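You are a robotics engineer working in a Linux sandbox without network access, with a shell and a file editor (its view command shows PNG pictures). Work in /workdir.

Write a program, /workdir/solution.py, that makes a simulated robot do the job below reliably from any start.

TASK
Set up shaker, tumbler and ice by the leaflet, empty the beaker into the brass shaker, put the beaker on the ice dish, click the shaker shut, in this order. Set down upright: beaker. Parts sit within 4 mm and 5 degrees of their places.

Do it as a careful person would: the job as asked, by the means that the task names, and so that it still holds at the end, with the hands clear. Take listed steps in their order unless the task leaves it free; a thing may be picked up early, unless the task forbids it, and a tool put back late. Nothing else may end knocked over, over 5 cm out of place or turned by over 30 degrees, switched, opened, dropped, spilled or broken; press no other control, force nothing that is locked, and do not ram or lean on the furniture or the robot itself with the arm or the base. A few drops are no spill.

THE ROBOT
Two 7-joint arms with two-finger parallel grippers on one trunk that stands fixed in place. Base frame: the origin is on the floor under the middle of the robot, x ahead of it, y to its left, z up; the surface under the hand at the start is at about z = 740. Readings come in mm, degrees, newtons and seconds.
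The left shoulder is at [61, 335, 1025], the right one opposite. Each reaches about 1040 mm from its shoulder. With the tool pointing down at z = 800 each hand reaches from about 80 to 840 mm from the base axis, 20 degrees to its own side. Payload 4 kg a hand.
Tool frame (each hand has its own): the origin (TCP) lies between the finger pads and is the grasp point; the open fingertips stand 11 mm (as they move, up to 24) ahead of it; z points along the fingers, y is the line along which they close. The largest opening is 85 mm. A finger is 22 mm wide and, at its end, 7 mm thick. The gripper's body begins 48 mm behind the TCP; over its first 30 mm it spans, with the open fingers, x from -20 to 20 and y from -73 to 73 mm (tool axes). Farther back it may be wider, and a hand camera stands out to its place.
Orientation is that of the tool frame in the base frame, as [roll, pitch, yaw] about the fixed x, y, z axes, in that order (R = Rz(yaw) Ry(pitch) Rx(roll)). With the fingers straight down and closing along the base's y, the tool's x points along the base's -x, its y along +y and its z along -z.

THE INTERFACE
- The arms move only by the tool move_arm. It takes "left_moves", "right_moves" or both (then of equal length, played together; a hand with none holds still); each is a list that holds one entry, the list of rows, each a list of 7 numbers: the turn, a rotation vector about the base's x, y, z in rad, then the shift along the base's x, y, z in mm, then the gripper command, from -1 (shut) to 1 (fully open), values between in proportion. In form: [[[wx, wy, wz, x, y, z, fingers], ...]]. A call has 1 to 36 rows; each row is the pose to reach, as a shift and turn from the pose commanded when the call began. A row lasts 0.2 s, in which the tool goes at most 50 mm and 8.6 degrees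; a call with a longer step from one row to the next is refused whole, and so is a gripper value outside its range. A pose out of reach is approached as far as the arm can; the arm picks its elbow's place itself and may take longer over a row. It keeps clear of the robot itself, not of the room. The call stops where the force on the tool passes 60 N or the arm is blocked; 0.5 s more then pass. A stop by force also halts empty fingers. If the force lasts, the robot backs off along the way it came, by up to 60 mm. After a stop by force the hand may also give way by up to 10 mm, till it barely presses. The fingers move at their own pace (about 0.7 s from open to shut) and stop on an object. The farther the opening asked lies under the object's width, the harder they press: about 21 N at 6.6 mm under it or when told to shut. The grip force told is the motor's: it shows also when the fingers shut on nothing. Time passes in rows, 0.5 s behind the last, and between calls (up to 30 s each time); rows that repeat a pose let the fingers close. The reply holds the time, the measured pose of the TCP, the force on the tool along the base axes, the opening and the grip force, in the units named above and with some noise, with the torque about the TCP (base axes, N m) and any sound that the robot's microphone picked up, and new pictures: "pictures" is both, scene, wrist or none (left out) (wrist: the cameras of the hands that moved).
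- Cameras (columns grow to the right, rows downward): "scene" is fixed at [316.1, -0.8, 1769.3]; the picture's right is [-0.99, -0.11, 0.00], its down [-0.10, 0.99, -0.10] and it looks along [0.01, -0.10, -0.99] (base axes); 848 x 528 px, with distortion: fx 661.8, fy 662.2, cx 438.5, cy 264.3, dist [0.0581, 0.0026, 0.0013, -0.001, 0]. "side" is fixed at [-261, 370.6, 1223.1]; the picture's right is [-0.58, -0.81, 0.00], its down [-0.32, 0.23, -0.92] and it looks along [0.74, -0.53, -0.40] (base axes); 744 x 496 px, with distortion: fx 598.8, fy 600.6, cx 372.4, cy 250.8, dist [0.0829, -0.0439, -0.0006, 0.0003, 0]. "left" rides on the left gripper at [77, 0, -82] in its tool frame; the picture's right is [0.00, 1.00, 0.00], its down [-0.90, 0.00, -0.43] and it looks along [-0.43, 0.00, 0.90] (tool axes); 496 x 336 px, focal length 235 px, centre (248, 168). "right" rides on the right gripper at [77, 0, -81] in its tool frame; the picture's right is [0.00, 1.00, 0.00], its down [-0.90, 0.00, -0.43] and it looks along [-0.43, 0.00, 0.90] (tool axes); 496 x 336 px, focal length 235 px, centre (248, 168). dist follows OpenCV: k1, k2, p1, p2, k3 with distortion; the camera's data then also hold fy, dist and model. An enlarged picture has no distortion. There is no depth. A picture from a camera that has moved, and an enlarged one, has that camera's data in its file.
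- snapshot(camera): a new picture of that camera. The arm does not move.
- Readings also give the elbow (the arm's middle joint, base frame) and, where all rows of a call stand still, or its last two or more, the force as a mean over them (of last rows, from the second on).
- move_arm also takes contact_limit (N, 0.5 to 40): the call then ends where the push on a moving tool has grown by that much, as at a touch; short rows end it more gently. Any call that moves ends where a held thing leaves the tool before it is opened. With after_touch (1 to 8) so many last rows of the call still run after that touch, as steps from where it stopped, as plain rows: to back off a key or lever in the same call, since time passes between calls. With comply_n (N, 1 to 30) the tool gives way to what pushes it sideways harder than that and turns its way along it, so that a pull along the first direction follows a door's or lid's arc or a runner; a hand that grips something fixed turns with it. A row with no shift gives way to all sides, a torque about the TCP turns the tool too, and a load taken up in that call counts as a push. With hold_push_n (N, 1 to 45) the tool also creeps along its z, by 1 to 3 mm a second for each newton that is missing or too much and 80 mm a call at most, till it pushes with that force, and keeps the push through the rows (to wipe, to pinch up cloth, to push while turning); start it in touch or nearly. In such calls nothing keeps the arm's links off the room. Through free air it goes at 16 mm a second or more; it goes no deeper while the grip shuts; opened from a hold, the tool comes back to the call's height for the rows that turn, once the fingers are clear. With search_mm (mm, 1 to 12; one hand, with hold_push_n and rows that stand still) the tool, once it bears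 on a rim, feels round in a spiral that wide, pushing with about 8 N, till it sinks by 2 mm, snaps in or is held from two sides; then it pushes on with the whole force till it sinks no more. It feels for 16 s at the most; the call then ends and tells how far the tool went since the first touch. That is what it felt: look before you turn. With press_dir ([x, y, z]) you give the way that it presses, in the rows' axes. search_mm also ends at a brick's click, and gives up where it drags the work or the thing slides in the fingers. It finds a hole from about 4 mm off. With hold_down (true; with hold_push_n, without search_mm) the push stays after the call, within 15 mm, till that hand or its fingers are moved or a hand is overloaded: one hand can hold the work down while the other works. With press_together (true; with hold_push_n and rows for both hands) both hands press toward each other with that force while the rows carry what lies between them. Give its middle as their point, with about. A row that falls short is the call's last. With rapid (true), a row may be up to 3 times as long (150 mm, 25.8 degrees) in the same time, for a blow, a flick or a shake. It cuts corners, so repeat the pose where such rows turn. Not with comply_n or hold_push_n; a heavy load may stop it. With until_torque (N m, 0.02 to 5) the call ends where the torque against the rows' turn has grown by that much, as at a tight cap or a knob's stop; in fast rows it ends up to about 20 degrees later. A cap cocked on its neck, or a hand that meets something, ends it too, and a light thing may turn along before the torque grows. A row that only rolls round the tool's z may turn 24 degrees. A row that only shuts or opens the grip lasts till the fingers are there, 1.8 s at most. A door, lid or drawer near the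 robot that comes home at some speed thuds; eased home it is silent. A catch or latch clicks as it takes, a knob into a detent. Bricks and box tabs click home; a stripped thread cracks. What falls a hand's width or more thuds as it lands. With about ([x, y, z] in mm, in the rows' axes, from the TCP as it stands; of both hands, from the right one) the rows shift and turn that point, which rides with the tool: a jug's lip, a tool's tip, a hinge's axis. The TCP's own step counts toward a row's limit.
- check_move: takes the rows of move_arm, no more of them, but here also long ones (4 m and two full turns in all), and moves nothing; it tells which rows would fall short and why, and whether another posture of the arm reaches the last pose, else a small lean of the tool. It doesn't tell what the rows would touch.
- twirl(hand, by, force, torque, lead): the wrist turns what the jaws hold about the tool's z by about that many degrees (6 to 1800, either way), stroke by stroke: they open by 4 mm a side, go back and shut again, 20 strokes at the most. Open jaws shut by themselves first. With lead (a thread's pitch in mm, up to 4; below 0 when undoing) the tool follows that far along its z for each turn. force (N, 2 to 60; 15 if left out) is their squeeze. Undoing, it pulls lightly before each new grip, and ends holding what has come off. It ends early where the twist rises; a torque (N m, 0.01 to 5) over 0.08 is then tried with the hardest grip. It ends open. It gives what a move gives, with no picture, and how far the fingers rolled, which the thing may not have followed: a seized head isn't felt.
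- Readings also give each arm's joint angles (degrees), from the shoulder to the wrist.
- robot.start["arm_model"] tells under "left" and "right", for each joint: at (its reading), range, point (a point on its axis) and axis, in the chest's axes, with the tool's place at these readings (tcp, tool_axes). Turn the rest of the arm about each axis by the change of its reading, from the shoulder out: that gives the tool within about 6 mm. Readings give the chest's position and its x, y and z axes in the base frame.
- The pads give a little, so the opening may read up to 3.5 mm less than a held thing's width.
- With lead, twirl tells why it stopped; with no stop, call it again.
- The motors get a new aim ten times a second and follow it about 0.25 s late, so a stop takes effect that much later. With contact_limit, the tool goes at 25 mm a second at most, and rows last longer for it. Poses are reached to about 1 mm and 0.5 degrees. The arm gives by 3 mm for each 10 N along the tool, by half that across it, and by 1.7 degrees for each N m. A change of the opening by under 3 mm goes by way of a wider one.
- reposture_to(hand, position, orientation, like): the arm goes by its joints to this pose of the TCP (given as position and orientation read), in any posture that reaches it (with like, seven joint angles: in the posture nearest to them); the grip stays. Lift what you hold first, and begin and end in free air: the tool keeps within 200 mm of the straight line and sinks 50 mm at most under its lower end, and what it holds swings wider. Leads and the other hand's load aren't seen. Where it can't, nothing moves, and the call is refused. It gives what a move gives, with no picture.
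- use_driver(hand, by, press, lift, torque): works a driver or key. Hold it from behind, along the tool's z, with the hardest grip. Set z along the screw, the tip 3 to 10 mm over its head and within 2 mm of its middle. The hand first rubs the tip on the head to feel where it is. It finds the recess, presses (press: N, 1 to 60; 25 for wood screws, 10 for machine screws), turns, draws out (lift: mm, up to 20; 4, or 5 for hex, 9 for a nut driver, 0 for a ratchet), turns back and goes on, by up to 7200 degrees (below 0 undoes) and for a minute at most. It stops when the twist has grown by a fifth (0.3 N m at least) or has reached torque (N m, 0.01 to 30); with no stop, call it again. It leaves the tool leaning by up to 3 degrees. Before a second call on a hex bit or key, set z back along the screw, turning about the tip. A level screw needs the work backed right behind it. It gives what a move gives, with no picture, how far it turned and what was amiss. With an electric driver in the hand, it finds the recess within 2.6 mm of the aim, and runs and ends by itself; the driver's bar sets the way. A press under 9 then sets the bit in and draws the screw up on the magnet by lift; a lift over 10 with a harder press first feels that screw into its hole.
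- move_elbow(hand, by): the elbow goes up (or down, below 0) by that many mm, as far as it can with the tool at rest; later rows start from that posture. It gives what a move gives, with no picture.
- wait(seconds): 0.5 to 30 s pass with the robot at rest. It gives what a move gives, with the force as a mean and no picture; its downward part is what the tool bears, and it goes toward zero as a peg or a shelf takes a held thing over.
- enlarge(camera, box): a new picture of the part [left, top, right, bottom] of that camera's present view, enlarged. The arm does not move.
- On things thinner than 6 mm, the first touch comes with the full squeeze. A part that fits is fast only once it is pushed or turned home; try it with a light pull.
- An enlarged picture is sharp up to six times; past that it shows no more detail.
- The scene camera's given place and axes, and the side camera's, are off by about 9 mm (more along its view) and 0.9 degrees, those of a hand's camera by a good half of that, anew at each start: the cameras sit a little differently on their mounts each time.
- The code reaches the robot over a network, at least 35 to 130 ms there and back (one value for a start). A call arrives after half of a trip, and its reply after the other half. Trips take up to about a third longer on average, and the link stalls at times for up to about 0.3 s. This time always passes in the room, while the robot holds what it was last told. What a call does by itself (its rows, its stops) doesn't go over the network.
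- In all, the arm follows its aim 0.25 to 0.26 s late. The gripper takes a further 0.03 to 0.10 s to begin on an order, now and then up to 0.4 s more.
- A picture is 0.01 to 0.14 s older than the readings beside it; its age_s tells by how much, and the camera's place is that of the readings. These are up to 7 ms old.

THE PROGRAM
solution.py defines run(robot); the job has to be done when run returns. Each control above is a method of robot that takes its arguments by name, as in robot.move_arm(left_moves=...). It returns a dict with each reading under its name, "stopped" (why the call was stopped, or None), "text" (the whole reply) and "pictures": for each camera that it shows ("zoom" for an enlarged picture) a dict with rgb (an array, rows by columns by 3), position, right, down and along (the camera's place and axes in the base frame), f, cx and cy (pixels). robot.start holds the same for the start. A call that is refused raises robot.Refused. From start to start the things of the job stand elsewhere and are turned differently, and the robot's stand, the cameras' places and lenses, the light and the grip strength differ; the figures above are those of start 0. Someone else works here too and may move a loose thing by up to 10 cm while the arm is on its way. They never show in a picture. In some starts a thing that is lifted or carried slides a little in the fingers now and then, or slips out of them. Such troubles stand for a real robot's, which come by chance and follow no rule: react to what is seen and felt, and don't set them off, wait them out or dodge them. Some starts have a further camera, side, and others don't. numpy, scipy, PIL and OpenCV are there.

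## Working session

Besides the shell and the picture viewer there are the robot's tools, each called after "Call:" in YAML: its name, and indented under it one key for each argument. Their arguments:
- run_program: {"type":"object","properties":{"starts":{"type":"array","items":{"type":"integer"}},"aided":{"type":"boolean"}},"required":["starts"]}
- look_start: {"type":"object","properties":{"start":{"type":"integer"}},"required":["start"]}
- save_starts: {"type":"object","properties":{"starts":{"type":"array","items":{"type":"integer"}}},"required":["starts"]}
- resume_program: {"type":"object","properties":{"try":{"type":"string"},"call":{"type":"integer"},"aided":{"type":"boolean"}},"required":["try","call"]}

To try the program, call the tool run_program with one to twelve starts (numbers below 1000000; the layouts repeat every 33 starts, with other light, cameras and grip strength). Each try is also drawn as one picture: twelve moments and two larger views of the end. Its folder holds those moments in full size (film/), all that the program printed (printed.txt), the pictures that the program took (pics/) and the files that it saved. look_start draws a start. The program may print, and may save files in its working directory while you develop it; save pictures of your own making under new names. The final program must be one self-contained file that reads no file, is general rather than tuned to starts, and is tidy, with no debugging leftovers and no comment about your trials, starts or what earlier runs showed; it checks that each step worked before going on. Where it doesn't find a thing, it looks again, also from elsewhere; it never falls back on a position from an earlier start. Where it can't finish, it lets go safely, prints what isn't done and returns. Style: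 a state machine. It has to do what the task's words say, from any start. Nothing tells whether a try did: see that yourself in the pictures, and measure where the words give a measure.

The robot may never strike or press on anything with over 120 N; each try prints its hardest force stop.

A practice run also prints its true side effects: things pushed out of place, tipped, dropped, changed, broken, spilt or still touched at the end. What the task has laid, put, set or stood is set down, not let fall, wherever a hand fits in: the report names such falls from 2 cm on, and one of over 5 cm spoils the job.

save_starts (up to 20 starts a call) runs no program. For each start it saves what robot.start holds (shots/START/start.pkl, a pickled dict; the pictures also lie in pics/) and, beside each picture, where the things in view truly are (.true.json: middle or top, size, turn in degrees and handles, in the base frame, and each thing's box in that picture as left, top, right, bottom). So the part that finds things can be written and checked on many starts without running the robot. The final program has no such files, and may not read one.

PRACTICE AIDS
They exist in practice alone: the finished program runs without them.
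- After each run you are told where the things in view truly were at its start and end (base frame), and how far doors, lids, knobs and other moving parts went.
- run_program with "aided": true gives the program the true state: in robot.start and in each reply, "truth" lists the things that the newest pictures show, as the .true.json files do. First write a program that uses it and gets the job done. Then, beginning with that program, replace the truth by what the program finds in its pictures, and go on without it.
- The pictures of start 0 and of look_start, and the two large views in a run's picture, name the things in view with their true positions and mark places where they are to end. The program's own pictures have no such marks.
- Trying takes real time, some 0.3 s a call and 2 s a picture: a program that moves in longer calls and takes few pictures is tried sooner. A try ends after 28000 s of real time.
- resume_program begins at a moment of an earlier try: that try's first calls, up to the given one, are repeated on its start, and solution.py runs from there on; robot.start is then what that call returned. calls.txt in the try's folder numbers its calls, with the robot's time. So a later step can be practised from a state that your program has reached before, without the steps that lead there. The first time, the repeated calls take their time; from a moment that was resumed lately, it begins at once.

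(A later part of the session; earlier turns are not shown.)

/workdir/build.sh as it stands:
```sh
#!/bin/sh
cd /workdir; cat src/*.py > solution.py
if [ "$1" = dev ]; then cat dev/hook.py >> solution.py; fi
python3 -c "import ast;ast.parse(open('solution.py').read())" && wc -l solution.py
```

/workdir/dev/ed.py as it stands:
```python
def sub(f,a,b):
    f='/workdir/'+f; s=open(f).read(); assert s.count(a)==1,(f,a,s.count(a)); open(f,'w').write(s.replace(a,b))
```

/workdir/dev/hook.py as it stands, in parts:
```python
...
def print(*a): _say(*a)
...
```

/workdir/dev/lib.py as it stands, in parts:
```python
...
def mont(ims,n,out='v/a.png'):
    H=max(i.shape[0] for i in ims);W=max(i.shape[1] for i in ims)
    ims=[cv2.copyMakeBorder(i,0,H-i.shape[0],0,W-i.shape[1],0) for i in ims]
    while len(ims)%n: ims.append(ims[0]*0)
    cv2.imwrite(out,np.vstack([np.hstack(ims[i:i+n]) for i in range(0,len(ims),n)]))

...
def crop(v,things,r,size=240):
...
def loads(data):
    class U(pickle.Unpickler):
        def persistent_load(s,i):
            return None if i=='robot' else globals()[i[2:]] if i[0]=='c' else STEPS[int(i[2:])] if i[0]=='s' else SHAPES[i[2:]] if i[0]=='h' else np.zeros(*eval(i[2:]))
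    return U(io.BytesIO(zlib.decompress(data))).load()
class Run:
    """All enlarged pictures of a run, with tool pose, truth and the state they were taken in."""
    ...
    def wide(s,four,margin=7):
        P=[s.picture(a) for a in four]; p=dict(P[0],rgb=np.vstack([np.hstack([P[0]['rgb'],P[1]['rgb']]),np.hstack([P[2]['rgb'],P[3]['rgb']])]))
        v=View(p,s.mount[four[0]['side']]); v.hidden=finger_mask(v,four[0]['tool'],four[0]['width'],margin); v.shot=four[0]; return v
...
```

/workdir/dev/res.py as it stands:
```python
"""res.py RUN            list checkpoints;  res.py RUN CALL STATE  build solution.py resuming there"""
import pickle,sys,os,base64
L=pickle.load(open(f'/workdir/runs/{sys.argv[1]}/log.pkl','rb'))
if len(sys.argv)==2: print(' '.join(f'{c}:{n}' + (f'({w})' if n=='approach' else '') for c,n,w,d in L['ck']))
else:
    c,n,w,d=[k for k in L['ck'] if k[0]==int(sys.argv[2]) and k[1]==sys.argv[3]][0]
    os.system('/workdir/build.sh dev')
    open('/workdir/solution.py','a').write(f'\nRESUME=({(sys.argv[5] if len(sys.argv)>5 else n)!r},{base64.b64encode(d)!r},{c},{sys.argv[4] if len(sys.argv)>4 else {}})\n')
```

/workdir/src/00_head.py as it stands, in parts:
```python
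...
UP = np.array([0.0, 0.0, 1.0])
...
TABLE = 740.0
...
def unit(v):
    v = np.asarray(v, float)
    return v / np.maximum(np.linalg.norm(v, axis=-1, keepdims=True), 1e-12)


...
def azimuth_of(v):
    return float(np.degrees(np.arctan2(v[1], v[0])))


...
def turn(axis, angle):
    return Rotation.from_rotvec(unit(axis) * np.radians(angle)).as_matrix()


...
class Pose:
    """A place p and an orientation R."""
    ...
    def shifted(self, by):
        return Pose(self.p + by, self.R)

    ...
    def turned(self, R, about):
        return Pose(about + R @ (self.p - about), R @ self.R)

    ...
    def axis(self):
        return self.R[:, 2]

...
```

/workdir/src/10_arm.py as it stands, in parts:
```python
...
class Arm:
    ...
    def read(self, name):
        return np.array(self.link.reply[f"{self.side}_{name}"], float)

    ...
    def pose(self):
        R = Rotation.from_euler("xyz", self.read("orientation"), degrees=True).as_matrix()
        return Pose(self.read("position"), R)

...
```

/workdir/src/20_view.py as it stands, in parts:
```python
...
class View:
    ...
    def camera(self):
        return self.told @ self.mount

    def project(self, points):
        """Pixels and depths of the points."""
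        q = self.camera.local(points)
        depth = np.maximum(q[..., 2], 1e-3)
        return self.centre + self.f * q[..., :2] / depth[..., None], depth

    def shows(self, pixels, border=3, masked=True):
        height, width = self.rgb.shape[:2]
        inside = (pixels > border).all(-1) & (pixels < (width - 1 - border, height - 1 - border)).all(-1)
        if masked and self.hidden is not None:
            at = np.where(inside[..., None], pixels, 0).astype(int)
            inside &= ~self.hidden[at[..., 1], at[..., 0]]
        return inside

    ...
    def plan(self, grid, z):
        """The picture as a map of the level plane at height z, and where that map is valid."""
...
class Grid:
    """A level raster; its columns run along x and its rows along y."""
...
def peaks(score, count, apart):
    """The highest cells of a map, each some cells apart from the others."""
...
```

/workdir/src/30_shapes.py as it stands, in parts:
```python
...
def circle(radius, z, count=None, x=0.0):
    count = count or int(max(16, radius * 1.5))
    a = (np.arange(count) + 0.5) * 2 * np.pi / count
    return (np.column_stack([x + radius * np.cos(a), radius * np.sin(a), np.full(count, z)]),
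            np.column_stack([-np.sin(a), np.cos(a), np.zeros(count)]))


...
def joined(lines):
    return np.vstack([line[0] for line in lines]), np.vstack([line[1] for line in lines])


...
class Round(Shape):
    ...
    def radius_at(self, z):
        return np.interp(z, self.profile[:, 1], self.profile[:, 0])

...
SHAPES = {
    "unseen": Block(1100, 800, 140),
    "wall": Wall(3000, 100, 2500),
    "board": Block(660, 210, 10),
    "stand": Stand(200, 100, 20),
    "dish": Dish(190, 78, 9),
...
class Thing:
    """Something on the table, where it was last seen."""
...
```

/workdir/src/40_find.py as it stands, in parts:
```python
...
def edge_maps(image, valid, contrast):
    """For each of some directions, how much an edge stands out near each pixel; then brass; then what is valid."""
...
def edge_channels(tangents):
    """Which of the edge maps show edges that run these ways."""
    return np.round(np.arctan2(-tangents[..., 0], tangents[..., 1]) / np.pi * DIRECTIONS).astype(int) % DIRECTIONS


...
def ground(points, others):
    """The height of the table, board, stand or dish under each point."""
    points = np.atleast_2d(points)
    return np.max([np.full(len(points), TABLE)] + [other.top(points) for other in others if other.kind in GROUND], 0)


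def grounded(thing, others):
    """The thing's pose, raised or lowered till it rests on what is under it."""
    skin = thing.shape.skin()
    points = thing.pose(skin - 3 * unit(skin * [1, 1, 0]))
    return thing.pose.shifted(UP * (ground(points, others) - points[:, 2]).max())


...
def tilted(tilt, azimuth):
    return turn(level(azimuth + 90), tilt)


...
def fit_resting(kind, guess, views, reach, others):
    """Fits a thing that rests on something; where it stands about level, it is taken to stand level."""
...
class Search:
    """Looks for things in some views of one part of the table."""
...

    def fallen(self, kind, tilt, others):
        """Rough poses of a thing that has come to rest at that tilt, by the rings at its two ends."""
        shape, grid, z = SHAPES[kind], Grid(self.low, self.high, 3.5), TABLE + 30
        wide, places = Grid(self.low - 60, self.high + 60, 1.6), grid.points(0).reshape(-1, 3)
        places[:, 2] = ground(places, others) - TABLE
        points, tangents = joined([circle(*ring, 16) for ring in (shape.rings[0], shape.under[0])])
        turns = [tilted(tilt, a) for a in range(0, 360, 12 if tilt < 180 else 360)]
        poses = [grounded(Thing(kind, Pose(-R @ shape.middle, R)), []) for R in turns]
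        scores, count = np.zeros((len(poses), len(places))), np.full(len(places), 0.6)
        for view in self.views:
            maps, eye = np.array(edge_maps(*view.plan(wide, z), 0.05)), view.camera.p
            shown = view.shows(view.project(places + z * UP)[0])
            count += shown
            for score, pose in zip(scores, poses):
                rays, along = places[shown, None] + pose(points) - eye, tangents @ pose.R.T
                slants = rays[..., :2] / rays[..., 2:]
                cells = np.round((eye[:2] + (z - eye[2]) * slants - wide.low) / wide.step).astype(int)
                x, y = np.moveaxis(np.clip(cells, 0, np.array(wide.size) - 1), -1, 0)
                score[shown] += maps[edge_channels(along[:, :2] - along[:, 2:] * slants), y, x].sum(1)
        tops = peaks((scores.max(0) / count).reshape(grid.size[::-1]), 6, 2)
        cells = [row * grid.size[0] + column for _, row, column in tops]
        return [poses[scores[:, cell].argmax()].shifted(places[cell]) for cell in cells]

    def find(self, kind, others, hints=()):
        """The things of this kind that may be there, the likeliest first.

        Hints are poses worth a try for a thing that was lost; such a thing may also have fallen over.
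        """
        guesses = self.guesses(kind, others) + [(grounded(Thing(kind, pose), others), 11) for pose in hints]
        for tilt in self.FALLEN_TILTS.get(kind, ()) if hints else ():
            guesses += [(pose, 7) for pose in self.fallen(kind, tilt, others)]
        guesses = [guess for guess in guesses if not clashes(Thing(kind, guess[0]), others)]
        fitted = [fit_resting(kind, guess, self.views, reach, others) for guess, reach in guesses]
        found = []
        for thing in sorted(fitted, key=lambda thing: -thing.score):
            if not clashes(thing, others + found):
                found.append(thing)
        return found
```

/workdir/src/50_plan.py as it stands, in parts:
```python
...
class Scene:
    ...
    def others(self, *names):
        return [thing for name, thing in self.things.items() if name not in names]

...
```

View /workdir/runs/044_start133/film.png

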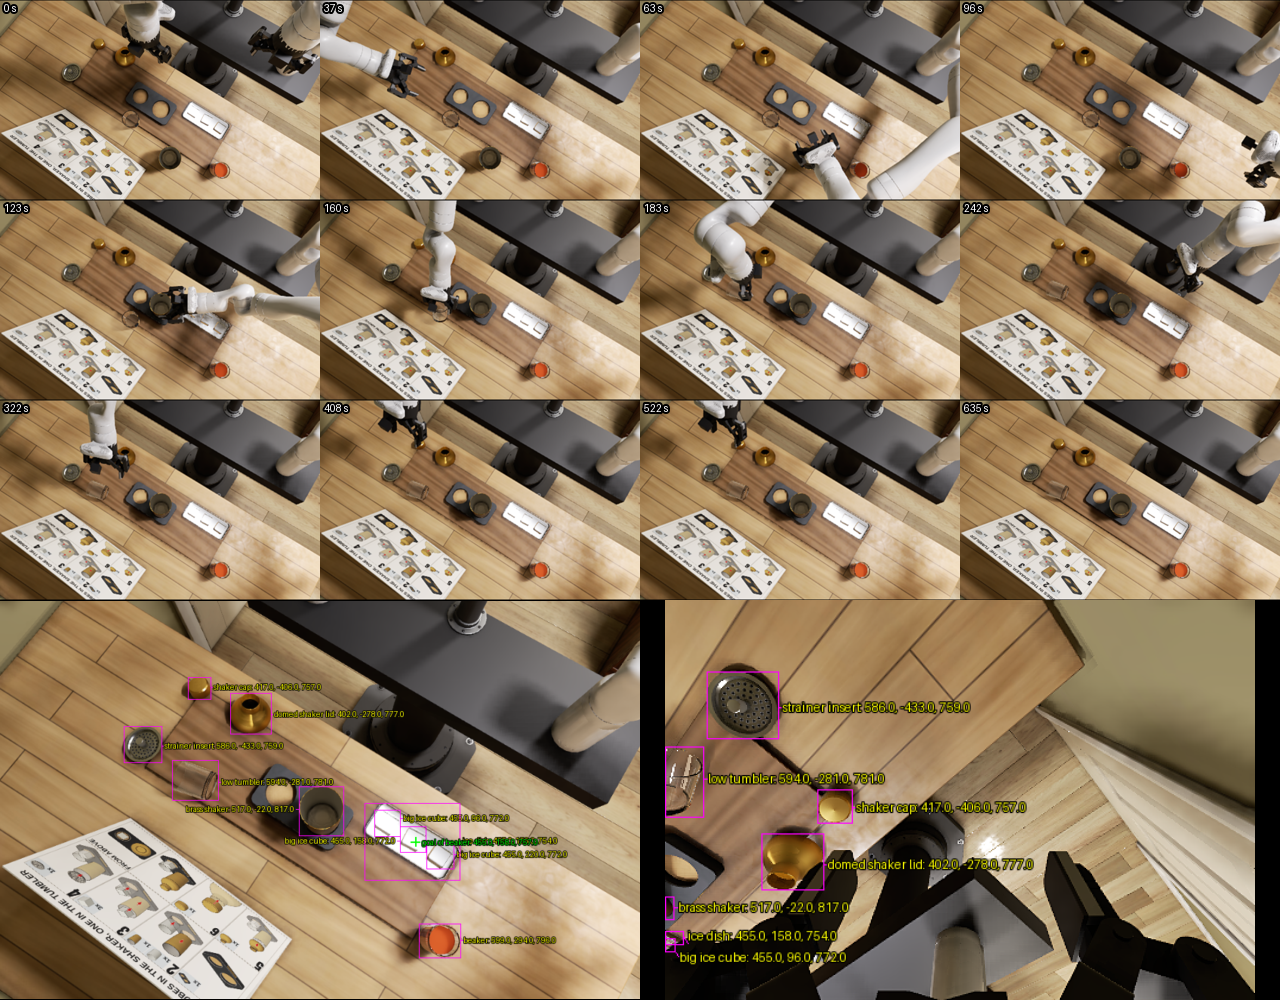

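```bash
cd /workdir && cat > dev/u24.py <<'E'
exec(open('/workdir/dev/lib.py').read())
R=Run('044_start133')
print([(c[0],c[1]) for c in R.ck][:8])
j=loads([c for c in R.ck if c[1]=='look_again'][0][3])
def views(a,b):
    A=[s for s in R.shots if a<s['call']<=b]; return [R.wide(A[i:i+4]) for i in range(0,len(A),4)]
V=views(130,162); print(len(V), j.last_seen.p)
oth=j.scene.others('tumbler')
S=Search(V,np.array([590,-270,780.]),190)
true=np.array([594,-281,781.])
for g in S.fallen('tumbler',87,oth):
    t=fit_resting('tumbler',g,V,7,oth); print(Thing('tumbler',g).centre,azimuth_of(g.axis),'->',t.centre,t.pose.tilt,azimuth_of(t.pose.axis),t.score)
best=[]
for a in range(0,360,10):
    Rm=tilted(87,a); g=Pose(true-Rm@SHAPES['tumbler'].middle,Rm); t=fit_resting('tumbler',g,V,7,oth); best.append(t)
best.sort(key=lambda t:-t.score)
for t in best[:4]: print('B',t.centre,t.pose.tilt,azimuth_of(t.pose.axis),t.score)
ims=[crop(v,[best[0]],70,400) for v in V]+[crop(v,[Thing('cap',Pose(true+[0,0,0]))],70,400) for v in V]
mont([i for i in ims if i is not None],3)
E
python3 dev/u24.py
```

```text
[(140, 'recover'), (143, 'look_again'), (162, 'look_again'), (212, 'look_again'), (250, 'choose'), (250, 'set_upright'), (250, 'approach'), (253, 'look_again')]
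3 [ 578.04 -208.55  816.85]
[ 603.   -124.    777.83] -3.508354649267438e-15 -> [ 610.47 -111.81  748.64] 81.05685964209997 -1.050840849934421 0.08655242363609901
[ 606.5  -138.    777.83] -3.508354649267438e-15 -> [ 607.84 -122.5   756.1 ] 78.8578168302413 3.5478381204254528 0.06536684742890352
[ 606.5  -110.    777.83] -3.508354649267438e-15 -> [ 606.6  -102.26  759.8 ] 82.88156233823986 2.6294240522658483 0.07235993873575032
[ 606.5  -155.5   777.83] -3.508354649267438e-15 -> [ 609.44 -142.46  755.88] 80.11805182763153 -0.7777447450572273 0.07704918557910548
[ 533.   -110.    797.83] 180.0 -> [ 533.76 -104.66  789.94] 85.53421938028364 179.8942405880881 0.16303875414476932
[606.5  -96.   777.83] -3.508354649267438e-15 -> [606.63 -88.26 759.9 ] 82.84519130794375 2.5431863492249636 0.06760586229009242
B [ 593.35 -281.99  782.4 ] 88.54714470744113 -77.27822290412105 0.5306430047019277
B [ 593.48 -282.2   782.28] 87.28332211080192 -77.58225890852056 0.5210173575081616
B [ 593.66 -282.87  781.84] 85.6356223008526 -77.62584481450902 0.519484200793116
B [ 593.56 -282.38  782.03] 87.01095436930072 -77.68752051730537 0.5136637730101369
```

View /workdir/v/a.png

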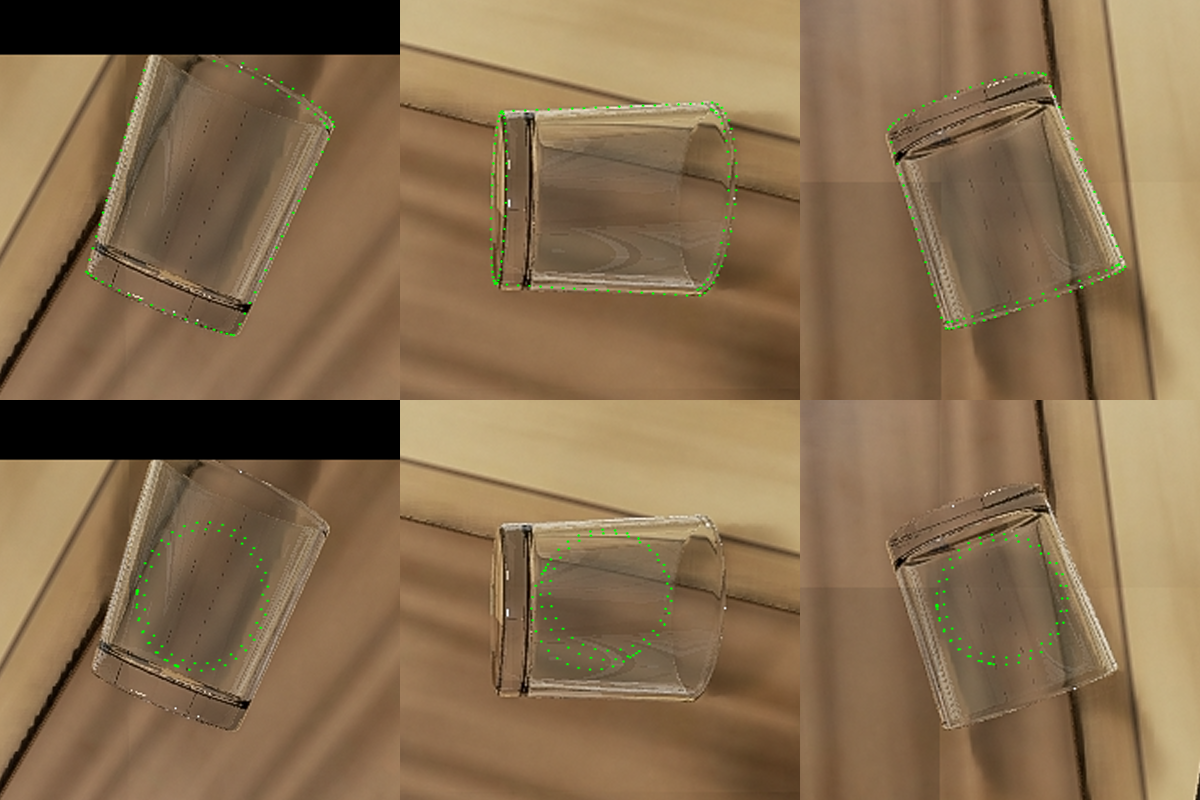

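```bash
cd /workdir && sed -n 1,125p src/40_find.py
```

```text
# ---------------------------------------------------------------- finding things

GROUND = ("board", "stand", "dish")
LEVEL = [20, 20, 0.01, 0.01, 0.01, 15]
LEVEL_UNTURNED = [20, 20, 0.01, 0.01, 0.01, 0.01]
DIRECTIONS = BRASS = 8
FULL = 300


def blended(views, grid, z, feature):
    """A colour feature on the plane at height z, averaged over the views that show each place."""
    total, count = np.zeros(grid.size[::-1], np.float32), np.zeros(grid.size[::-1], np.float32)
    for view in views:
        image, valid = view.plan(grid, z)
        total += feature(image) * valid
        count += valid
    return np.where(count > 0, total / np.maximum(count, 1), total.sum() / max(count.sum(), 1)).astype(np.float32)


def match_pattern(field, grid, z, pattern, size, yaws, count):
    """The places and yaws where the field is most like pattern(x, y), which is 1, -1 or, to ignore, 0."""
    half = int(size / grid.step)
    offsets = np.dstack(np.meshgrid(*[np.arange(-half, half + 1) * grid.step] * 2))
    scores = []
    for yaw in yaws:
        kernel = pattern(offsets @ level(yaw)[:2], offsets @ level(yaw + 90)[:2]).astype(np.float32)
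        kernel = np.where(kernel > 0, 1 / (kernel > 0).sum(), kernel / (kernel < 0).sum()).astype(np.float32)
        scores.append(cv2.filter2D(field, -1, kernel, borderType=cv2.BORDER_REPLICATE))
    best = np.argmax(scores, 0)
    return [(score, Pose(grid.place(row, column, z), turn(UP, yaws[best[row, column]])))
            for score, row, column in peaks(np.max(scores, 0), count, int(30 / grid.step))]


def patch(x, y, half_x, half_y, border):
    return 2.0 * ((abs(x) < half_x) & (abs(y) < half_y)) - ((abs(x) < half_x + border) & (abs(y) < half_y + border))


def dish_pattern(x, y):
    return patch(x, y, 95, 39, 14)


def stand_pattern(x, y):
    wells = sum(np.hypot(x - at, y) < radius for at, radius in Stand.WELLS.values())
    return np.where(wells, -1, patch(x, y, 100, 50, 8))


def leaflet_pattern(x, y):
    return patch(x - 20, y, 20, 212, 30) * (x < 40)


def greyness(rgb):
    return -np.clip(warmth(rgb), 0.05, 0.35)


def paleness(rgb):
    return greyness(rgb) + np.clip(np.asarray(rgb, np.float32)[..., 2] / 700, 0, 0.2)


def guess_stand(views):
    """How well the views show something like the stand, and its rough pose."""
    grid = Grid([100, -600], [950, 600], 4.0)
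    field = blended(views, grid, TABLE + 30, lambda rgb: greyness(rgb) - rgb[..., 0] / np.float32(900))
    return match_pattern(field, grid, TABLE + 10, stand_pattern, 125, np.arange(0, 360, 10), 1)[0]


def edge_maps(image, valid, contrast):
    """For each of some directions, how much an edge stands out near each pixel; then brass; then what is valid."""
    slopes, maps = colour_slopes(image, 0.8), []
    valid = cv2.erode(valid.astype(np.uint8), np.ones((7, 7))).astype(np.float32)
    for a in np.arange(DIRECTIONS) * np.pi / DIRECTIONS:
        strength = np.maximum(edge_strength(slopes, np.float32(np.cos(a)), np.float32(np.sin(a))), 0)
        strength = cv2.dilate(strength / (strength + contrast), np.ones((3, 3)))
        maps.append(cv2.blur(strength, (3, 3)) - 0.7 * cv2.blur(strength, (21, 21)))
    return [(a * valid * FULL).astype(np.int16) for a in maps + [cv2.blur(brassiness(image), (5, 5)), 1]]


def edge_channels(tangents):
    """Which of the edge maps show edges that run these ways."""
    return np.round(np.arctan2(-tangents[..., 0], tangents[..., 1]) / np.pi * DIRECTIONS).astype(int) % DIRECTIONS


class Space:
    """How well some views agree, at each place and height, on a level edge of each direction, and on brass."""

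    def __init__(self, views, low, high, step, contrast):
        self.grid, self.pad = Grid(low, high, step), int(105 / step)
        self.heights = np.arange(low[2], high[2] + 2 * step, 2 * step)
        columns, rows = self.grid.size
        self.space = np.zeros((len(self.heights), BRASS + 1, rows + 2 * self.pad, columns + 2 * self.pad), np.int16)
        total = self.space[:, :, self.pad:-self.pad, self.pad:-self.pad]
        count = np.zeros((len(self.heights), 1, rows, columns), np.int16)
        wide, middle = Grid(np.array(low[:2]) - 40, np.array(high[:2]) + 40, step / 2), self.heights.mean()
        for view in views:
            maps, eye = edge_maps(*view.plan(wide, middle), contrast), view.camera.p
            for k, z in enumerate(self.heights):
                scale = (eye[2] - middle) / (eye[2] - z)
                shift = (eye[:2] + scale * (self.grid.low - eye[:2]) - wide.low) / wide.step
                M = np.column_stack([2 * scale * np.eye(2), shift])
                for layer, source in zip([*total[k], count[k, 0]], maps):
                    layer += cv2.warpAffine(source, M, self.grid.size, flags=cv2.INTER_LINEAR | cv2.WARP_INVERSE_MAP)
        for layer, seen in zip(total, count):
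            layer[:] = layer / (seen / np.float32(FULL) + 0.6)

    def match(self, poses, count, line=None, inside=(), outside=()):
        """The best places for an edge line, or for brass with none around it, tried in each of the poses."""
        columns, rows = self.grid.size
        scores = np.zeros((len(poses), rows, columns), np.int16)
        for score, pose in zip(scores, poses):
            if line:
                points, channels = pose(line[0]), edge_channels(line[1] @ pose.R.T)
            else:
                points = pose(np.vstack([inside, outside]))
                channels = np.full(len(points), BRASS)
            layers = np.abs(points[:, 2:] - self.heights).argmin(1)
            cells = self.pad + np.round(points[:, :2] / self.grid.step).astype(int)
            for k, (layer, channel, (x, y)) in enumerate(zip(layers, channels, cells)):
                add = np.add if line or k < len(inside) else np.subtract
                add(score, self.space[layer, channel, y:y + rows, x:x + columns], out=score)
        best = scores.argmax(0)
        return [poses[best[row, column]].shifted(self.grid.place(row, column, 0))
                for _, row, column in peaks(scores.max(0), count, int(14 / self.grid.step))]


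def ground(points, others):
    """The height of the table, board, stand or dish under each point."""
```

```bash
cd /workdir && sed -n '/^class Round/,/^class /p' src/30_shapes.py; sed -n '/^def peaks/,/^$/p' src/20_view.py; for r in 034_start159 035_start159 039_start133 040_start133 041_start133 044_start133; do echo $r $(ls runs/$r/pics | wc -l); grep -h "stock" runs/$r/log.txt | grep -o "#[0-9]*\]\|\(lid\|cap\|tumbler\) 0[^|]*t\(8[0-9]\|9[0-9]\|1[0-9][0-9]\)" | tr '\n' ' ' | cut -c1-600; echo; done
```

```text
class Round(Shape):
    """A body of revolution, by its profile of (radius, height) and the rings that show as edges.

    With a bead, its one ring is the middle of a round rim of that radius. Rings of the radii in under show from below.
    """

    def __init__(self, profile, rings, bead=0.0, clear=False, under=()):
        self.profile, self.rings, self.bead, self.clear = np.array(profile, float), rings, bead, clear
        self.under = [(radius, 0) for radius in under]
        self.contrast = 0.03 if clear else 0.04
        self.radius, self.height = self.profile.max(0)
        self.middle = UP * self.height / 2
        steps = np.diff(self.profile, axis=0)
        self.normals = np.vstack([[0, -1], unit(np.column_stack([steps[:, 1], -steps[:, 0]])), [0, 1]])

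    def radius_at(self, z):
        return np.interp(z, self.profile[:, 1], self.profile[:, 0])

    def skin(self):
        """Points on its surface, the lowest first."""
        heights = np.union1d(self.profile[:, 1], np.arange(0, self.height, 12))
        return np.vstack([circle(self.radius_at(z), z, 16)[0] for z in heights])

    def near_side(self, eye):
        """Points on that part of its outer wall which the eye sees."""
        points = []
        for a, b, normal in zip(self.profile, self.profile[1:], self.normals[1:]):
            for radius, z in np.linspace(a, b, int(np.linalg.norm(b - a) / 6) + 2)[1:-1]:
                ring = circle(radius, z, 16)
                square = facing(ring, eye) * normal[0] + (eye[2] - z) * normal[1]
                points.append(ring[0][square > 0.15 * np.linalg.norm(eye)])
        return np.vstack(points)

    def outline(self, eye):
        rings = ([] if self.bead else self.rings) + (self.under if eye[2] < 0 else [])
        lines = [circle(*ring) for ring in rings]
        for k, corner in enumerate(self.profile[:-1]):
            if tuple(corner) not in rings:
                ring = circle(*corner)
                out, up = facing(ring, eye), eye[2] - corner[1]
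                below, above = (out * n[0] + up * n[1] for n in self.normals[k:k + 2])
                lines.append(only(ring, below * above < 0))
        for a, b, normal in zip(self.profile, self.profile[1:], self.normals[1:]):
            if normal[0] > 0.3 and b[1] - a[1] > 4:
                cosine = (a[0] - normal[1] / normal[0] * (eye[2] - a[1])) / max(np.hypot(*eye[:2]), 1e-6)
                for side in (1, -1) if abs(cosine) < 0.95 else ():
                    out = level(azimuth_of(eye) + side * np.degrees(np.arccos(cosine)))
                    line = stroke(a[0] * out + a[1] * UP, b[0] * out + b[1] * UP)
                    lines.append(only(line, slice(1, -1)))
        points, tangents = joined(lines)
        ray = points[:, None] + np.geomspace(1.5, 110, 16)[:, None] * unit(eye - points)[:, None]
        z = ray[..., 2]
        inside = (np.hypot(ray[..., 0], ray[..., 1]) < self.radius_at(z) - 0.5) & (z > 0.2) & (z < self.height - 0.2)
        lines = [only((points, tangents), ~inside.any(1))]
        if self.bead:
            points, tangents = circle(*self.rings[0])
            across = self.bead * unit(np.cross(points - eye, tangents))
            under = (eye[2] < self.height) & (facing((points, tangents), eye) < 0)
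            lines += [only((points + side * across, tangents), ~under) for side in (1, -1)]
        return joined(lines)

    def distance(self, points):
        r, z = np.hypot(points[..., 0], points[..., 1]), points[..., 2]
        corners = np.vstack([[0, 0], self.profile, [0, self.height]])
        here, least = np.stack([r, z], -1), np.inf
        for a, b in zip(corners, corners[1:]):
            part = np.clip((here - a) @ (b - a) / ((b - a) @ (b - a)), 0, 1)
            least = np.minimum(least, np.linalg.norm(here - a - part[..., None] * (b - a), axis=-1))
        return np.where((r < self.radius_at(z)) & (z > 0) & (z < self.height), -least, least)


SHAPES = {
    "unseen": Block(1100, 800, 140),
    "wall": Wall(3000, 100, 2500),
    "board": Block(660, 210, 10),
    "stand": Stand(200, 100, 20),
    "dish": Dish(190, 78, 9),
    "cube": Cube(37, 37, 37),
    "leaflet": Leaflet(),
    "shaker": Round([(33.4, 0), (35.0, 3), (41.5, 117.3)], [(40.5, 116.4)], bead=0.55),
    "tumbler": Round([(29.5, 0), (32.8, 71.5)], [(31.8, 70.4)], bead=1.1, clear=True, under=[29.5]),
    "beaker": Round([(26.3, 0), (28.8, 111.3)], [(27.8, 110)], bead=1.05, clear=True),
    "strainer": Round([(36, 0), (37.5, 7), (41.1, 7.5), (41.1, 8.4), (5, 8.8), (5, 14), (8, 14.5), (7.6, 26.4), (6.5, 27)],
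                      [(41.1, 8.4), (35.4, 8.7), (7.6, 26.4)], under=[36]),
    "lid": Round([(43.4, 0), (43.4, 10.4), (39.8, 20), (32, 31), (19.8, 41), (19.8, 58)], [(19.15, 57.8)],
                 bead=0.6, under=[43.4, 42]),
    "cap": Round([(22.3, 0), (22.3, 19.9), (19.9, 23.6), (1, 23.7)], [(22.3, 19.9), (19.9, 23.6)], under=[22.3, 20.2]),
}
# From close by, the tumbler shows best by the dark bands just within its rim and its foot.
CLOSE_SHAPES = {**SHAPES, "tumbler": Round([(28, 0), (29.5, 1.5), (32.8, 71.5)], [(31, 70.8)], bead=0.9, clear=True)}


class Thing:
def peaks(score, count, apart):
    """The highest cells of a map, each some cells apart from the others."""
    score, found = score.astype(np.float32), []
    for _ in range(count):
        row, column = np.unravel_index(np.argmax(score), score.shape)
        found.append((float(score[row, column]), row, column))
        score[max(0, row - apart):row + apart + 1, max(0, column - apart):column + apart + 1] = -np.inf
    return found

034_start159 174
#369] cap 0.66 [ 558. -194.  762.] t180 #403] cap 0.65 [ 560. -237.  774.] t90 #421] cap 0.57 [ 560. -237.  774.] t90 #439] cap 0.58 [ 560. -237.  774.] t90 #457] cap 0.56 [ 560. -237.  774.] t90 #475] cap 0.58 [ 560. -237.  774.] t90 #493] cap 0.55 [ 560. -237.  774.] t90 

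035_start159 96
#369] cap 0.69 [ 558. -194.  762.] t180 #403] cap 0.65 [ 549. -239.  774.] t90 #437] 

039_start133 176
#338] lid 0.53 [ 457. -385.  779.] t180 #377] lid 0.53 [ 457. -385.  779.] t180 #395] lid 0.54 [ 457. -384.  779.] t180 #413] lid 0.56 [ 457. -384.  779.] t180 #431] lid 0.56 [ 457. -384.  779.] t180 #452] lid 0.57 [ 457. -384.  779.] t180 #472] lid 0.57 [ 457. -384.  779.] t180 

040_start133 152
#425] lid 0.62 [ 446. -350.  780.] t119 #445] lid 0.58 [ 446. -350.  781.] t119 #463] lid 0.60 [ 446. -350.  780.] t119 #482] lid 0.60 [ 446. -350.  781.] t119 #502] lid 0.60 [ 446. -350.  781.] t119 #521] lid 0.58 [ 446. -350.  781.] t119 

041_start133 90
#463] lid 0.61 [ 501. -362.  781.] t119 #537] 

044_start133 552
#162] #212] #250] tumbler 0.35 [ 524. -491.  767.] t85 #274] #324] #362] tumbler 0.31 [ 525. -492.  766.] t84 #386] #436] #474] tumbler 0.31 [ 524. -491.  767.] t84 #498] #548] #586] tumbler 0.34 [ 524. -494.  767.] t85 
```

```bash
cd /workdir && cat > /tmp/e.py <<'E'
exec(open('dev/ed.py').read())
s=open('src/40_find.py').read()
a=s.index('    def fallen(self'); b=s.index('    def find(self')
new='''    def fallen(self, kind, tilt, others):
        """Rough poses of a thing that has come to rest at that tilt, by the rings at its ends and a glass's sides."""
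        shape, grid, z = SHAPES[kind], Grid(self.low, self.high, 3.5), TABLE + 30
        wide, places = Grid(self.low - 60, self.high + 60, 1.6), grid.points(0).reshape(-1, 3)
        places[:, 2] = ground(places, others) - TABLE
        points, tangents = joined([circle(*ring, 16) for ring in (shape.rings[0], shape.under[0])])
        heights = np.linspace(6, shape.height - 6, 10)[:, None]
        radii = shape.radius_at(heights) * np.resize([1, -1], heights.shape)
        turns = [tilted(tilt, a) for a in range(0, 360, 12 if tilt < 180 else 360)]
        poses = [grounded(Thing(kind, Pose(-R @ shape.middle, R)), []) for R in turns]
        scores, count = np.zeros((len(poses), 1 + shape.clear, len(places))), np.full(len(places), 0.6)
        for view in self.views:
            maps, eye = np.array(edge_maps(*view.plan(wide, z), 0.05)), view.camera.p
            shown = view.shows(view.project(places + z * UP)[0])
            count += shown
            for parts, pose in zip(scores, poses):
                sight = places[shown, None] - eye
                sides = pose(heights * UP) + radii * unit(np.cross(pose.axis, sight + pose.p))
                for score, line, along in zip(parts, (pose(points), sides), (tangents @ pose.R.T, pose.axis[None])):
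                    slants = (sight + line)[..., :2] / (sight + line)[..., 2:]
                    cells = np.round((eye[:2] + (z - eye[2]) * slants - wide.low) / wide.step).astype(int)
                    x, y = np.moveaxis(np.clip(cells, 0, np.array(wide.size) - 1), -1, 0)
                    score[shown] += maps[edge_channels(along[:, :2] - along[:, 2:] * slants), y, x].mean(1)
        scores = scores.min(1) / count
        cells = [row * grid.size[0] + column for _, row, column in peaks(scores.max(0).reshape(grid.size[::-1]), 8, 2)]
        found = [poses[scores[:, cell].argmax()].shifted(places[cell]) for cell in cells]
        return found + [pose.turned(turn(UP, 180), pose(shape.middle)) for pose in found if shape.clear]

'''
open('src/40_find.py','w').write(s[:a]+new+s[b:])
E
python3 /tmp/e.py; cat > dev/u24.py <<'E'
exec(open('/workdir/dev/lib.py').read())
R=Run('044_start133')
j=loads([c for c in R.ck if c[1]=='look_again'][0][3])
def views(a,b):
    A=[s for s in R.shots if a<s['call']<=b]; return [R.wide(A[i:i+4]) for i in range(0,len(A),4)]
oth=j.scene.others('tumbler')
for (a,b),reg in (((130,162),(np.array([578,-208,780.]),190)),((130,212),(np.array([568,-70,780.]),np.array([290,540]))),((253,274),(np.array([560,-400,780.]),190))):
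    V=views(a,b); S=Search(V,*reg); t0=time.time(); G=S.fallen('tumbler',87,oth); print(len(V),time.time()-t0)
    for g in G:
        t=fit_resting('tumbler',g,V,7,oth)
        if t.score>0.2: print('  ',Thing('tumbler',g).centre,round(azimuth_of(g.axis)),'->',t.centre,round(t.pose.tilt),round(azimuth_of(t.pose.axis)),round(t.score,2))
E
python3 dev/u24.py
```

```text
3 3.5476818084716797
   [ 594.5  -286.    778.15] -72 -> [ 594.21 -284.17  777.23] 84 -77 0.44
   [ 584.   -219.5   777.83] 0 -> [ 586.3  -218.21  781.48] 87 0 0.23
   [ 524.5  -156.5   798.33] -12 -> [ 526.56 -152.39  802.9 ] 80 -11 0.22
   [ 535.   -160.    797.83] 0 -> [ 538.4  -156.83  792.39] 88 2 0.25
   [ 538.5  -132.    798.22] 84 -> [ 537.93 -133.64  796.53] 92 89 0.21
   [ 552.5  -219.5   778.22] 96 -> [ 552.56 -221.19  781.72] 83 89 0.22
11 21.52349066734314
   [ 596.5  -284.5   778.15] 108 -> [ 596.34 -287.51  773.65] 89 106 0.38
   [ 586.   -221.5   778.22] 96 -> [ 588.5  -216.57  774.44] 84 94 0.22
   [ 596.5  -284.5   778.15] -72 -> [ 593.69 -282.79  780.8 ] 87 -77 0.48
   [ 586.   -221.5   778.22] -84 -> [ 581.66 -219.29  777.45] 93 -77 0.27
3 3.130470037460327
   [ 594.   -285.5   778.15] -72 -> [ 593.5  -282.63  780.89] 88 -77 0.6
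   [ 608.   -348.5   778.22] 96 -> [ 602.23 -356.21  787.01] 97 89 0.23
   [ 594.   -443.    768.22] 84 -> [ 601.16 -440.11  762.24] 90 93 0.22
   [ 594.   -285.5   778.15] 108 -> [ 594.58 -281.05  778.54] 96 102 0.46
   [ 524.   -446.5   767.83] 0 -> [ 524.16 -442.82  760.79] 90 -1 0.22
   [ 594.   -443.    768.22] -96 -> [ 599.86 -439.17  764.93] 92 -91 0.23
```

```bash
cd /workdir && python3 dev/res.py 044_start133 143 look_again
```

```text
2368 solution.py
```

Call:
resume_program:
  try: "044_start133"
  call: 143
  aided: true

```text
start 133: the program ran to its end; ended at 585 s after 283 calls; force stops 0; side effects: none; picture: runs/045_start133/film.png
truly, at the start (base frame, mm): brass shaker middle [664.0, 113.0, 799.0], turned -101.0 degrees; low tumbler middle [621.0, -96.0, 786.0], turned -165.0 degrees; big ice cube middle [455.0, 220.0, 772.0], turned -3.0 degrees; big ice cube middle [455.0, 158.0, 772.0], turned 4.0 degrees; big ice cube middle [455.0, 96.0, 772.0], turned -1.0 degrees; beaker middle [599.0, 294.0, 796.0], turned 134.0 degrees; ice dish middle [455.0, 158.0, 754.0], turned -90.0 degrees; strainer insert middle [586.0, -433.0, 759.0], turned 119.0 degrees; domed shaker lid middle [402.0, -278.0, 777.0], turned 138.0 degrees; shaker cap middle [417.0, -406.0, 757.0], turned -117.0 degrees; slate stand middle [518.0, -70.0, 760.0], turned -90.0 degrees; shaker board middle [518.0, -70.0, 745.0], turned -90.0 degrees
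truly, at the end (base frame, mm): brass shaker middle [517.0, -23.0, 817.0], turned -133.0 degrees; low tumbler middle [517.0, -123.0, 794.0], turned -48.0 degrees; big ice cube middle [520.0, -23.0, 817.0], turned 1.0 degrees; big ice cube middle [518.0, -123.0, 784.0], turned 0.0 degrees; big ice cube middle [517.0, -25.0, 780.0], turned 0.0 degrees; beaker middle [455.0, 157.0, 810.0], turned 119.0 degrees; ice dish middle [455.0, 158.0, 754.0], turned -90.0 degrees; strainer insert middle [518.0, -23.0, 882.0], turned 118.0 degrees; domed shaker lid middle [517.0, -23.0, 896.0], turned 138.0 degrees; shaker cap middle [517.0, -23.0, 919.0], turned -121.0 degrees
Trouble: the tumbler has fallen over
The job is done. real 488 mem 189
```

```bash
cd /workdir && rm -rf src_v4 && cp -r src src_v4 && ./build.sh dev
```

```text
2368 solution.py
```

Call:
run_program:
  starts: [319,323,320,314,332,327,308]
  aided: true

```text
start 319: the program ran to its end; ended at 599 s after 396 calls; force stops 0; side effects: none; picture: runs/046_start319/film.png
truly, at the start (base frame, mm): brass shaker middle [592.0, 204.0, 802.0], turned -139.0 degrees; low tumbler middle [540.0, -73.0, 783.0], turned -115.0 degrees; big ice cube middle [355.0, 320.0, 772.0], turned -3.0 degrees; big ice cube middle [355.0, 258.0, 772.0], turned 4.0 degrees; big ice cube middle [355.0, 196.0, 772.0], turned -1.0 degrees; beaker middle [470.0, 405.0, 796.0], turned 136.0 degrees; ice dish middle [355.0, 258.0, 754.0], turned -90.0 degrees; strainer insert middle [282.0, -168.0, 759.0], turned 122.0 degrees; domed shaker lid middle [356.0, -337.0, 774.0], turned -153.0 degrees; shaker cap middle [285.0, -53.0, 752.0], turned 41.0 degrees; slate stand middle [418.0, 30.0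, 760.0], turned -90.0 degrees; shaker board middle [418.0, 30.0, 745.0], turned -90.0 degrees
truly, at the end (base frame, mm): brass shaker middle [419.0, 77.0, 817.0], turned 74.0 degrees; low tumbler middle [417.0, -23.0, 794.0], turned -160.0 degrees; big ice cube middle [416.0, 79.0, 780.0], turned 2.0 degrees; big ice cube middle [419.0, 77.0, 817.0], turned -1.0 degrees; big ice cube middle [418.0, -22.0, 784.0], turned -89.0 degrees; beaker middle [356.0, 256.0, 810.0], turned 125.0 degrees; ice dish middle [355.0, 258.0, 754.0], turned -90.0 degrees; strainer insert middle [419.0, 77.0, 882.0], turned 120.0 degrees; domed shaker lid middle [419.0, 77.0, 896.0], turned -146.0 degrees; shaker cap middle [419.0, 77.0, 919.0], turned -19.0 degrees
The job is done. real 713 mem 439

start 323: the program ran to its end; ended at 505 s after 335 calls; force stops 0; side effects: none; picture: runs/046_start323/film.png
truly, at the start (base frame, mm): brass shaker middle [518.0, 187.0, 799.0], turned 82.0 degrees; low tumbler middle [493.0, -10.0, 782.0], turned -94.0 degrees; big ice cube middle [304.0, 320.0, 776.0], turned -3.0 degrees; big ice cube middle [304.0, 258.0, 776.0], turned 5.0 degrees; big ice cube middle [344.0, 222.0, 772.0], turned 10.0 degrees; beaker middle [459.0, 327.0, 806.0], turned 151.0 degrees; ice dish middle [332.0, 271.0, 754.0], turned -89.0 degrees; strainer insert middle [412.0, -310.0, 761.0], turned -112.0 degrees; domed shaker lid middle [230.0, -120.0, 775.0], turned -178.0 degrees; shaker cap middle [504.0, -134.0, 752.0], turned 12.0 degrees; slate stand middle [368.0, 30.0, 760.0], turned -90.0 degrees; shaker board middle [368.0, 30.0, 745.0], turned -90.0 degrees
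truly, at the end (base frame, mm): brass shaker middle [370.0, 79.0, 817.0], turned 82.0 degrees; low tumbler middle [368.0, -23.0, 794.0], turned -112.0 degrees; big ice cube middle [370.0, 80.0, 780.0], turned 0.0 degrees; big ice cube middle [368.0, -21.0, 784.0], turned 0.0 degrees; big ice cube middle [370.0, 78.0, 817.0], turned 0.0 degrees; beaker middle [332.0, 270.0, 810.0], turned 151.0 degrees; ice dish middle [332.0, 271.0, 754.0], turned -89.0 degrees; strainer insert middle [370.0, 79.0, 882.0], turned -105.0 degrees; domed shaker lid middle [370.0, 79.0, 896.0], turned 167.0 degrees; shaker cap middle [370.0, 79.0, 919.0], turned 11.0 degrees
The job is done. real 628 mem 438

start 320: the program ran to its end; ended at 665 s after 538 calls; force stops 0; side effects: none; picture: runs/046_start320/film.png
truly, at the start (base frame, mm): brass shaker middle [516.0, 60.0, 809.0], turned -90.0 degrees; low tumbler middle [572.0, -201.0, 786.0], turned 94.0 degrees; big ice cube middle [430.0, 167.0, 768.0], turned -161.0 degrees; big ice cube middle [435.0, 114.0, 768.0], turned -161.0 degrees; big ice cube middle [405.0, 46.0, 768.0], turned -1.0 degrees; beaker middle [518.0, 238.0, 796.0], turned -76.0 degrees; ice dish middle [349.0, 91.0, 752.0], turned 84.0 degrees; strainer insert middle [570.0, -364.0, 763.0], turned 115.0 degrees; domed shaker lid middle [435.0, -468.0, 776.0], turned -17.0 degrees; shaker cap middle [348.0, -171.0, 758.0], turned 81.0 degrees; slate stand middle [468.0, -120.0, 760.0], turned -90.0 degrees; shaker board middle [468.0, -120.0, 745.0], turned -90.0 degrees
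truly, at the end (base frame, mm): brass shaker middle [469.0, -71.0, 817.0], turned -92.0 degrees; low tumbler middle [467.0, -174.0, 794.0], turned 42.0 degrees; big ice cube middle [467.0, -172.0, 784.0], turned 112.0 degrees; big ice cube middle [470.0, -70.0, 817.0], turned -88.0 degrees; big ice cube middle [470.0, -71.0, 780.0], turned 0.0 degrees; beaker middle [383.0, 90.0, 810.0], turned -109.0 degrees; ice dish middle [384.0, 90.0, 754.0], turned 84.0 degrees; strainer insert middle [469.0, -70.0, 882.0], turned 115.0 degrees; domed shaker lid middle [469.0, -71.0, 896.0], turned -6.0 degrees; shaker cap middle [469.0, -71.0, 919.0], turned 84.0 degrees
Trouble: the dish does not lie firmly
Trouble: the dish does not lie firmly
Trouble: the dish does not lie firmly
Trouble: the dish does not lie firmly
Trouble: the fingers do not hold the strainer as they should
Trouble: the strainer has fallen over
The job is done. real 788 mem 446

start 314: the program ran to its end; ended at 648 s after 472 calls; force stops 0; side effects: none; picture: runs/046_start314/film.png
truly, at the start (base frame, mm): brass shaker middle [548.0, 72.0, 809.0], turned -78.0 degrees; low tumbler middle [589.0, -284.0, 783.0], turned 107.0 degrees; big ice cube middle [404.0, 172.0, 776.0], turned -3.0 degrees; big ice cube middle [408.0, 82.0, 768.0], turned 2.0 degrees; big ice cube middle [405.0, 45.0, 768.0], turned 1.0 degrees; beaker middle [568.0, 251.0, 796.0], turned -96.0 degrees; ice dish middle [425.0, 214.0, 754.0], turned -82.0 degrees; strainer insert middle [585.0, -169.0, 761.0], turned 82.0 degrees; domed shaker lid middle [515.0, -486.0, 774.0], turned -172.0 degrees; shaker cap middle [319.0, -419.0, 752.0], turned -5.0 degrees; slate stand middle [468.0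, -120.0, 760.0], turned -90.0 degrees; shaker board middle [468.0, -120.0, 745.0], turned -90.0 degrees
truly, at the end (base frame, mm): brass shaker middle [469.0, -70.0, 817.0], turned -78.0 degrees; low tumbler middle [467.0, -173.0, 794.0], turned 106.0 degrees; big ice cube middle [468.0, -70.0, 780.0], turned 0.0 degrees; big ice cube middle [468.0, -172.0, 784.0], turned 0.0 degrees; big ice cube middle [469.0, -70.0, 817.0], turned 0.0 degrees; beaker middle [425.0, 190.0, 810.0], turned -101.0 degrees; ice dish middle [424.0, 191.0, 754.0], turned -82.0 degrees; strainer insert middle [469.0, -70.0, 882.0], turned 75.0 degrees; domed shaker lid middle [469.0, -70.0, 896.0], turned -173.0 degrees; shaker cap middle [469.0, -70.0, 919.0], turned -5.0 degrees
Trouble: there is no room to handle the cube
Trouble: the cube 3 is not where it was
Trouble: the dish does not lie firmly
The job is done. real 741 mem 439

start 332: the program ran to its end; ended at 540 s after 360 calls; force stops 0; side effects: none; picture: runs/046_start332/film.png
truly, at the start (base frame, mm): brass shaker middle [464.0, 136.0, 809.0], turned 110.0 degrees; low tumbler middle [347.0, -232.0, 786.0], turned 63.0 degrees; big ice cube middle [305.0, 220.0, 772.0], turned -3.0 degrees; big ice cube middle [305.0, 158.0, 772.0], turned 4.0 degrees; big ice cube middle [305.0, 96.0, 772.0], turned -1.0 degrees; beaker middle [401.0, 291.0, 796.0], turned -176.0 degrees; ice dish middle [305.0, 158.0, 754.0], turned -90.0 degrees; strainer insert middle [464.0, -392.0, 763.0], turned -50.0 degrees; domed shaker lid middle [511.0, -106.0, 774.0], turned -177.0 degrees; shaker cap middle [326.0, -415.0, 758.0], turned 45.0 degrees; slate stand middle [368.0, -70.0, 760.0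], turned -90.0 degrees; shaker board middle [368.0, -70.0, 745.0], turned -90.0 degrees; leaflet middle [684.0, -63.0, 873.0], turned -91.0 degrees
truly, at the end (base frame, mm): brass shaker middle [367.0, -20.0, 817.0], turned 109.0 degrees; low tumbler middle [367.0, -125.0, 794.0], turned 63.0 degrees; big ice cube middle [367.0, -126.0, 784.0], turned 0.0 degrees; big ice cube middle [368.0, -21.0, 817.0], turned 0.0 degrees; big ice cube middle [367.0, -20.0, 780.0], turned 0.0 degrees; beaker middle [304.0, 156.0, 810.0], turned 169.0 degrees; ice dish middle [305.0, 158.0, 754.0], turned -90.0 degrees; strainer insert middle [367.0, -21.0, 882.0], turned -49.0 degrees; domed shaker lid middle [367.0, -20.0, 896.0], turned 180.0 degrees; shaker cap middle [367.0, -20.0, 919.0], turned 60.0 degrees
The job is done. real 660 mem 446

start 327: the program ran to its end; ended at 385 s after 367 calls; force stops 0; side effects: spilled 141 ml or g; something was spilt; picture: runs/046_start327/film.png
truly, at the start (base frame, mm): brass shaker middle [799.0, 102.0, 796.0], turned 87.0 degrees; low tumbler middle [748.0, -45.0, 781.0], turned 164.0 degrees; big ice cube middle [555.0, 270.0, 772.0], turned -3.0 degrees; big ice cube middle [555.0, 208.0, 772.0], turned 4.0 degrees; big ice cube middle [555.0, 146.0, 772.0], turned -1.0 degrees; beaker middle [716.0, 275.0, 806.0], turned 79.0 degrees; ice dish middle [555.0, 208.0, 754.0], turned -90.0 degrees; strainer insert middle [760.0, -289.0, 754.0], turned 161.0 degrees; domed shaker lid middle [481.0, -304.0, 775.0], turned -103.0 degrees; shaker cap middle [645.0, -392.0, 752.0], turned -87.0 degrees
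truly, at the end (base frame, mm): brass shaker middle [619.0, 30.0, 817.0], turned 92.0 degrees; low tumbler middle [618.0, -75.0, 794.0], turned -132.0 degrees; big ice cube middle [618.0, 28.0, 780.0], turned 0.0 degrees; big ice cube middle [555.0, 208.0, 772.0], turned 4.0 degrees; big ice cube middle [618.0, 31.0, 817.0], turned 0.0 degrees; beaker middle [788.0, 219.0, 768.0], turned 91.0 degrees; ice dish middle [555.0, 208.0, 754.0], turned -90.0 degrees; strainer insert middle [760.0, -289.0, 754.0], turned 161.0 degrees; domed shaker lid middle [480.0, -304.0, 775.0], turned -103.0 degrees; shaker cap middle [645.0, -392.0, 752.0], turned -87.0 degrees
Trouble: there is no room to handle the cube
Not found: beaker
Not done: the third cube in the tumbler; the ice dish lying level; the real 542 mem 439

start 308: the program ran to its end; ended at 522 s after 389 calls; force stops 0; side effects: none; picture: runs/046_start308/film.png
truly, at the start (base frame, mm): brass shaker middle [660.0, 181.0, 799.0], turned -120.0 degrees; low tumbler middle [654.0, -140.0, 776.0], turned -15.0 degrees; big ice cube middle [455.0, 270.0, 772.0], turned -3.0 degrees; big ice cube middle [455.0, 208.0, 772.0], turned 4.0 degrees; big ice cube middle [455.0, 146.0, 772.0], turned -1.0 degrees; beaker middle [559.0, 307.0, 806.0], turned 14.0 degrees; ice dish middle [455.0, 208.0, 754.0], turned -90.0 degrees; strainer insert middle [522.0, -322.0, 763.0], turned 41.0 degrees; domed shaker lid middle [378.0, -104.0, 775.0], turned -18.0 degrees; shaker cap middle [396.0, -350.0, 757.0], turned 74.0 degrees; slate stand middle [518.0, -20.0, 760.0], turned -90.0 degrees; shaker board middle [518.0, -20.0, 745.0], turned -90.0 degrees
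truly, at the end (base frame, mm): brass shaker middle [519.0, 29.0, 817.0], turned -112.0 degrees; low tumbler middle [518.0, -73.0, 794.0], turned -19.0 degrees; big ice cube middle [519.0, -72.0, 784.0], turned 0.0 degrees; big ice cube middle [519.0, 29.0, 780.0], turned 0.0 degrees; big ice cube middle [518.0, 30.0, 817.0], turned 0.0 degrees; beaker middle [455.0, 207.0, 810.0], turned -3.0 degrees; ice dish middle [455.0, 208.0, 754.0], turned -90.0 degrees; strainer insert middle [520.0, 29.0, 882.0], turned 41.0 degrees; domed shaker lid middle [519.0, 29.0, 896.0], turned -16.0 degrees; shaker cap middle [519.0, 29.0, 919.0], turned 1.0 degrees
The job is done. real 650 mem 446
```

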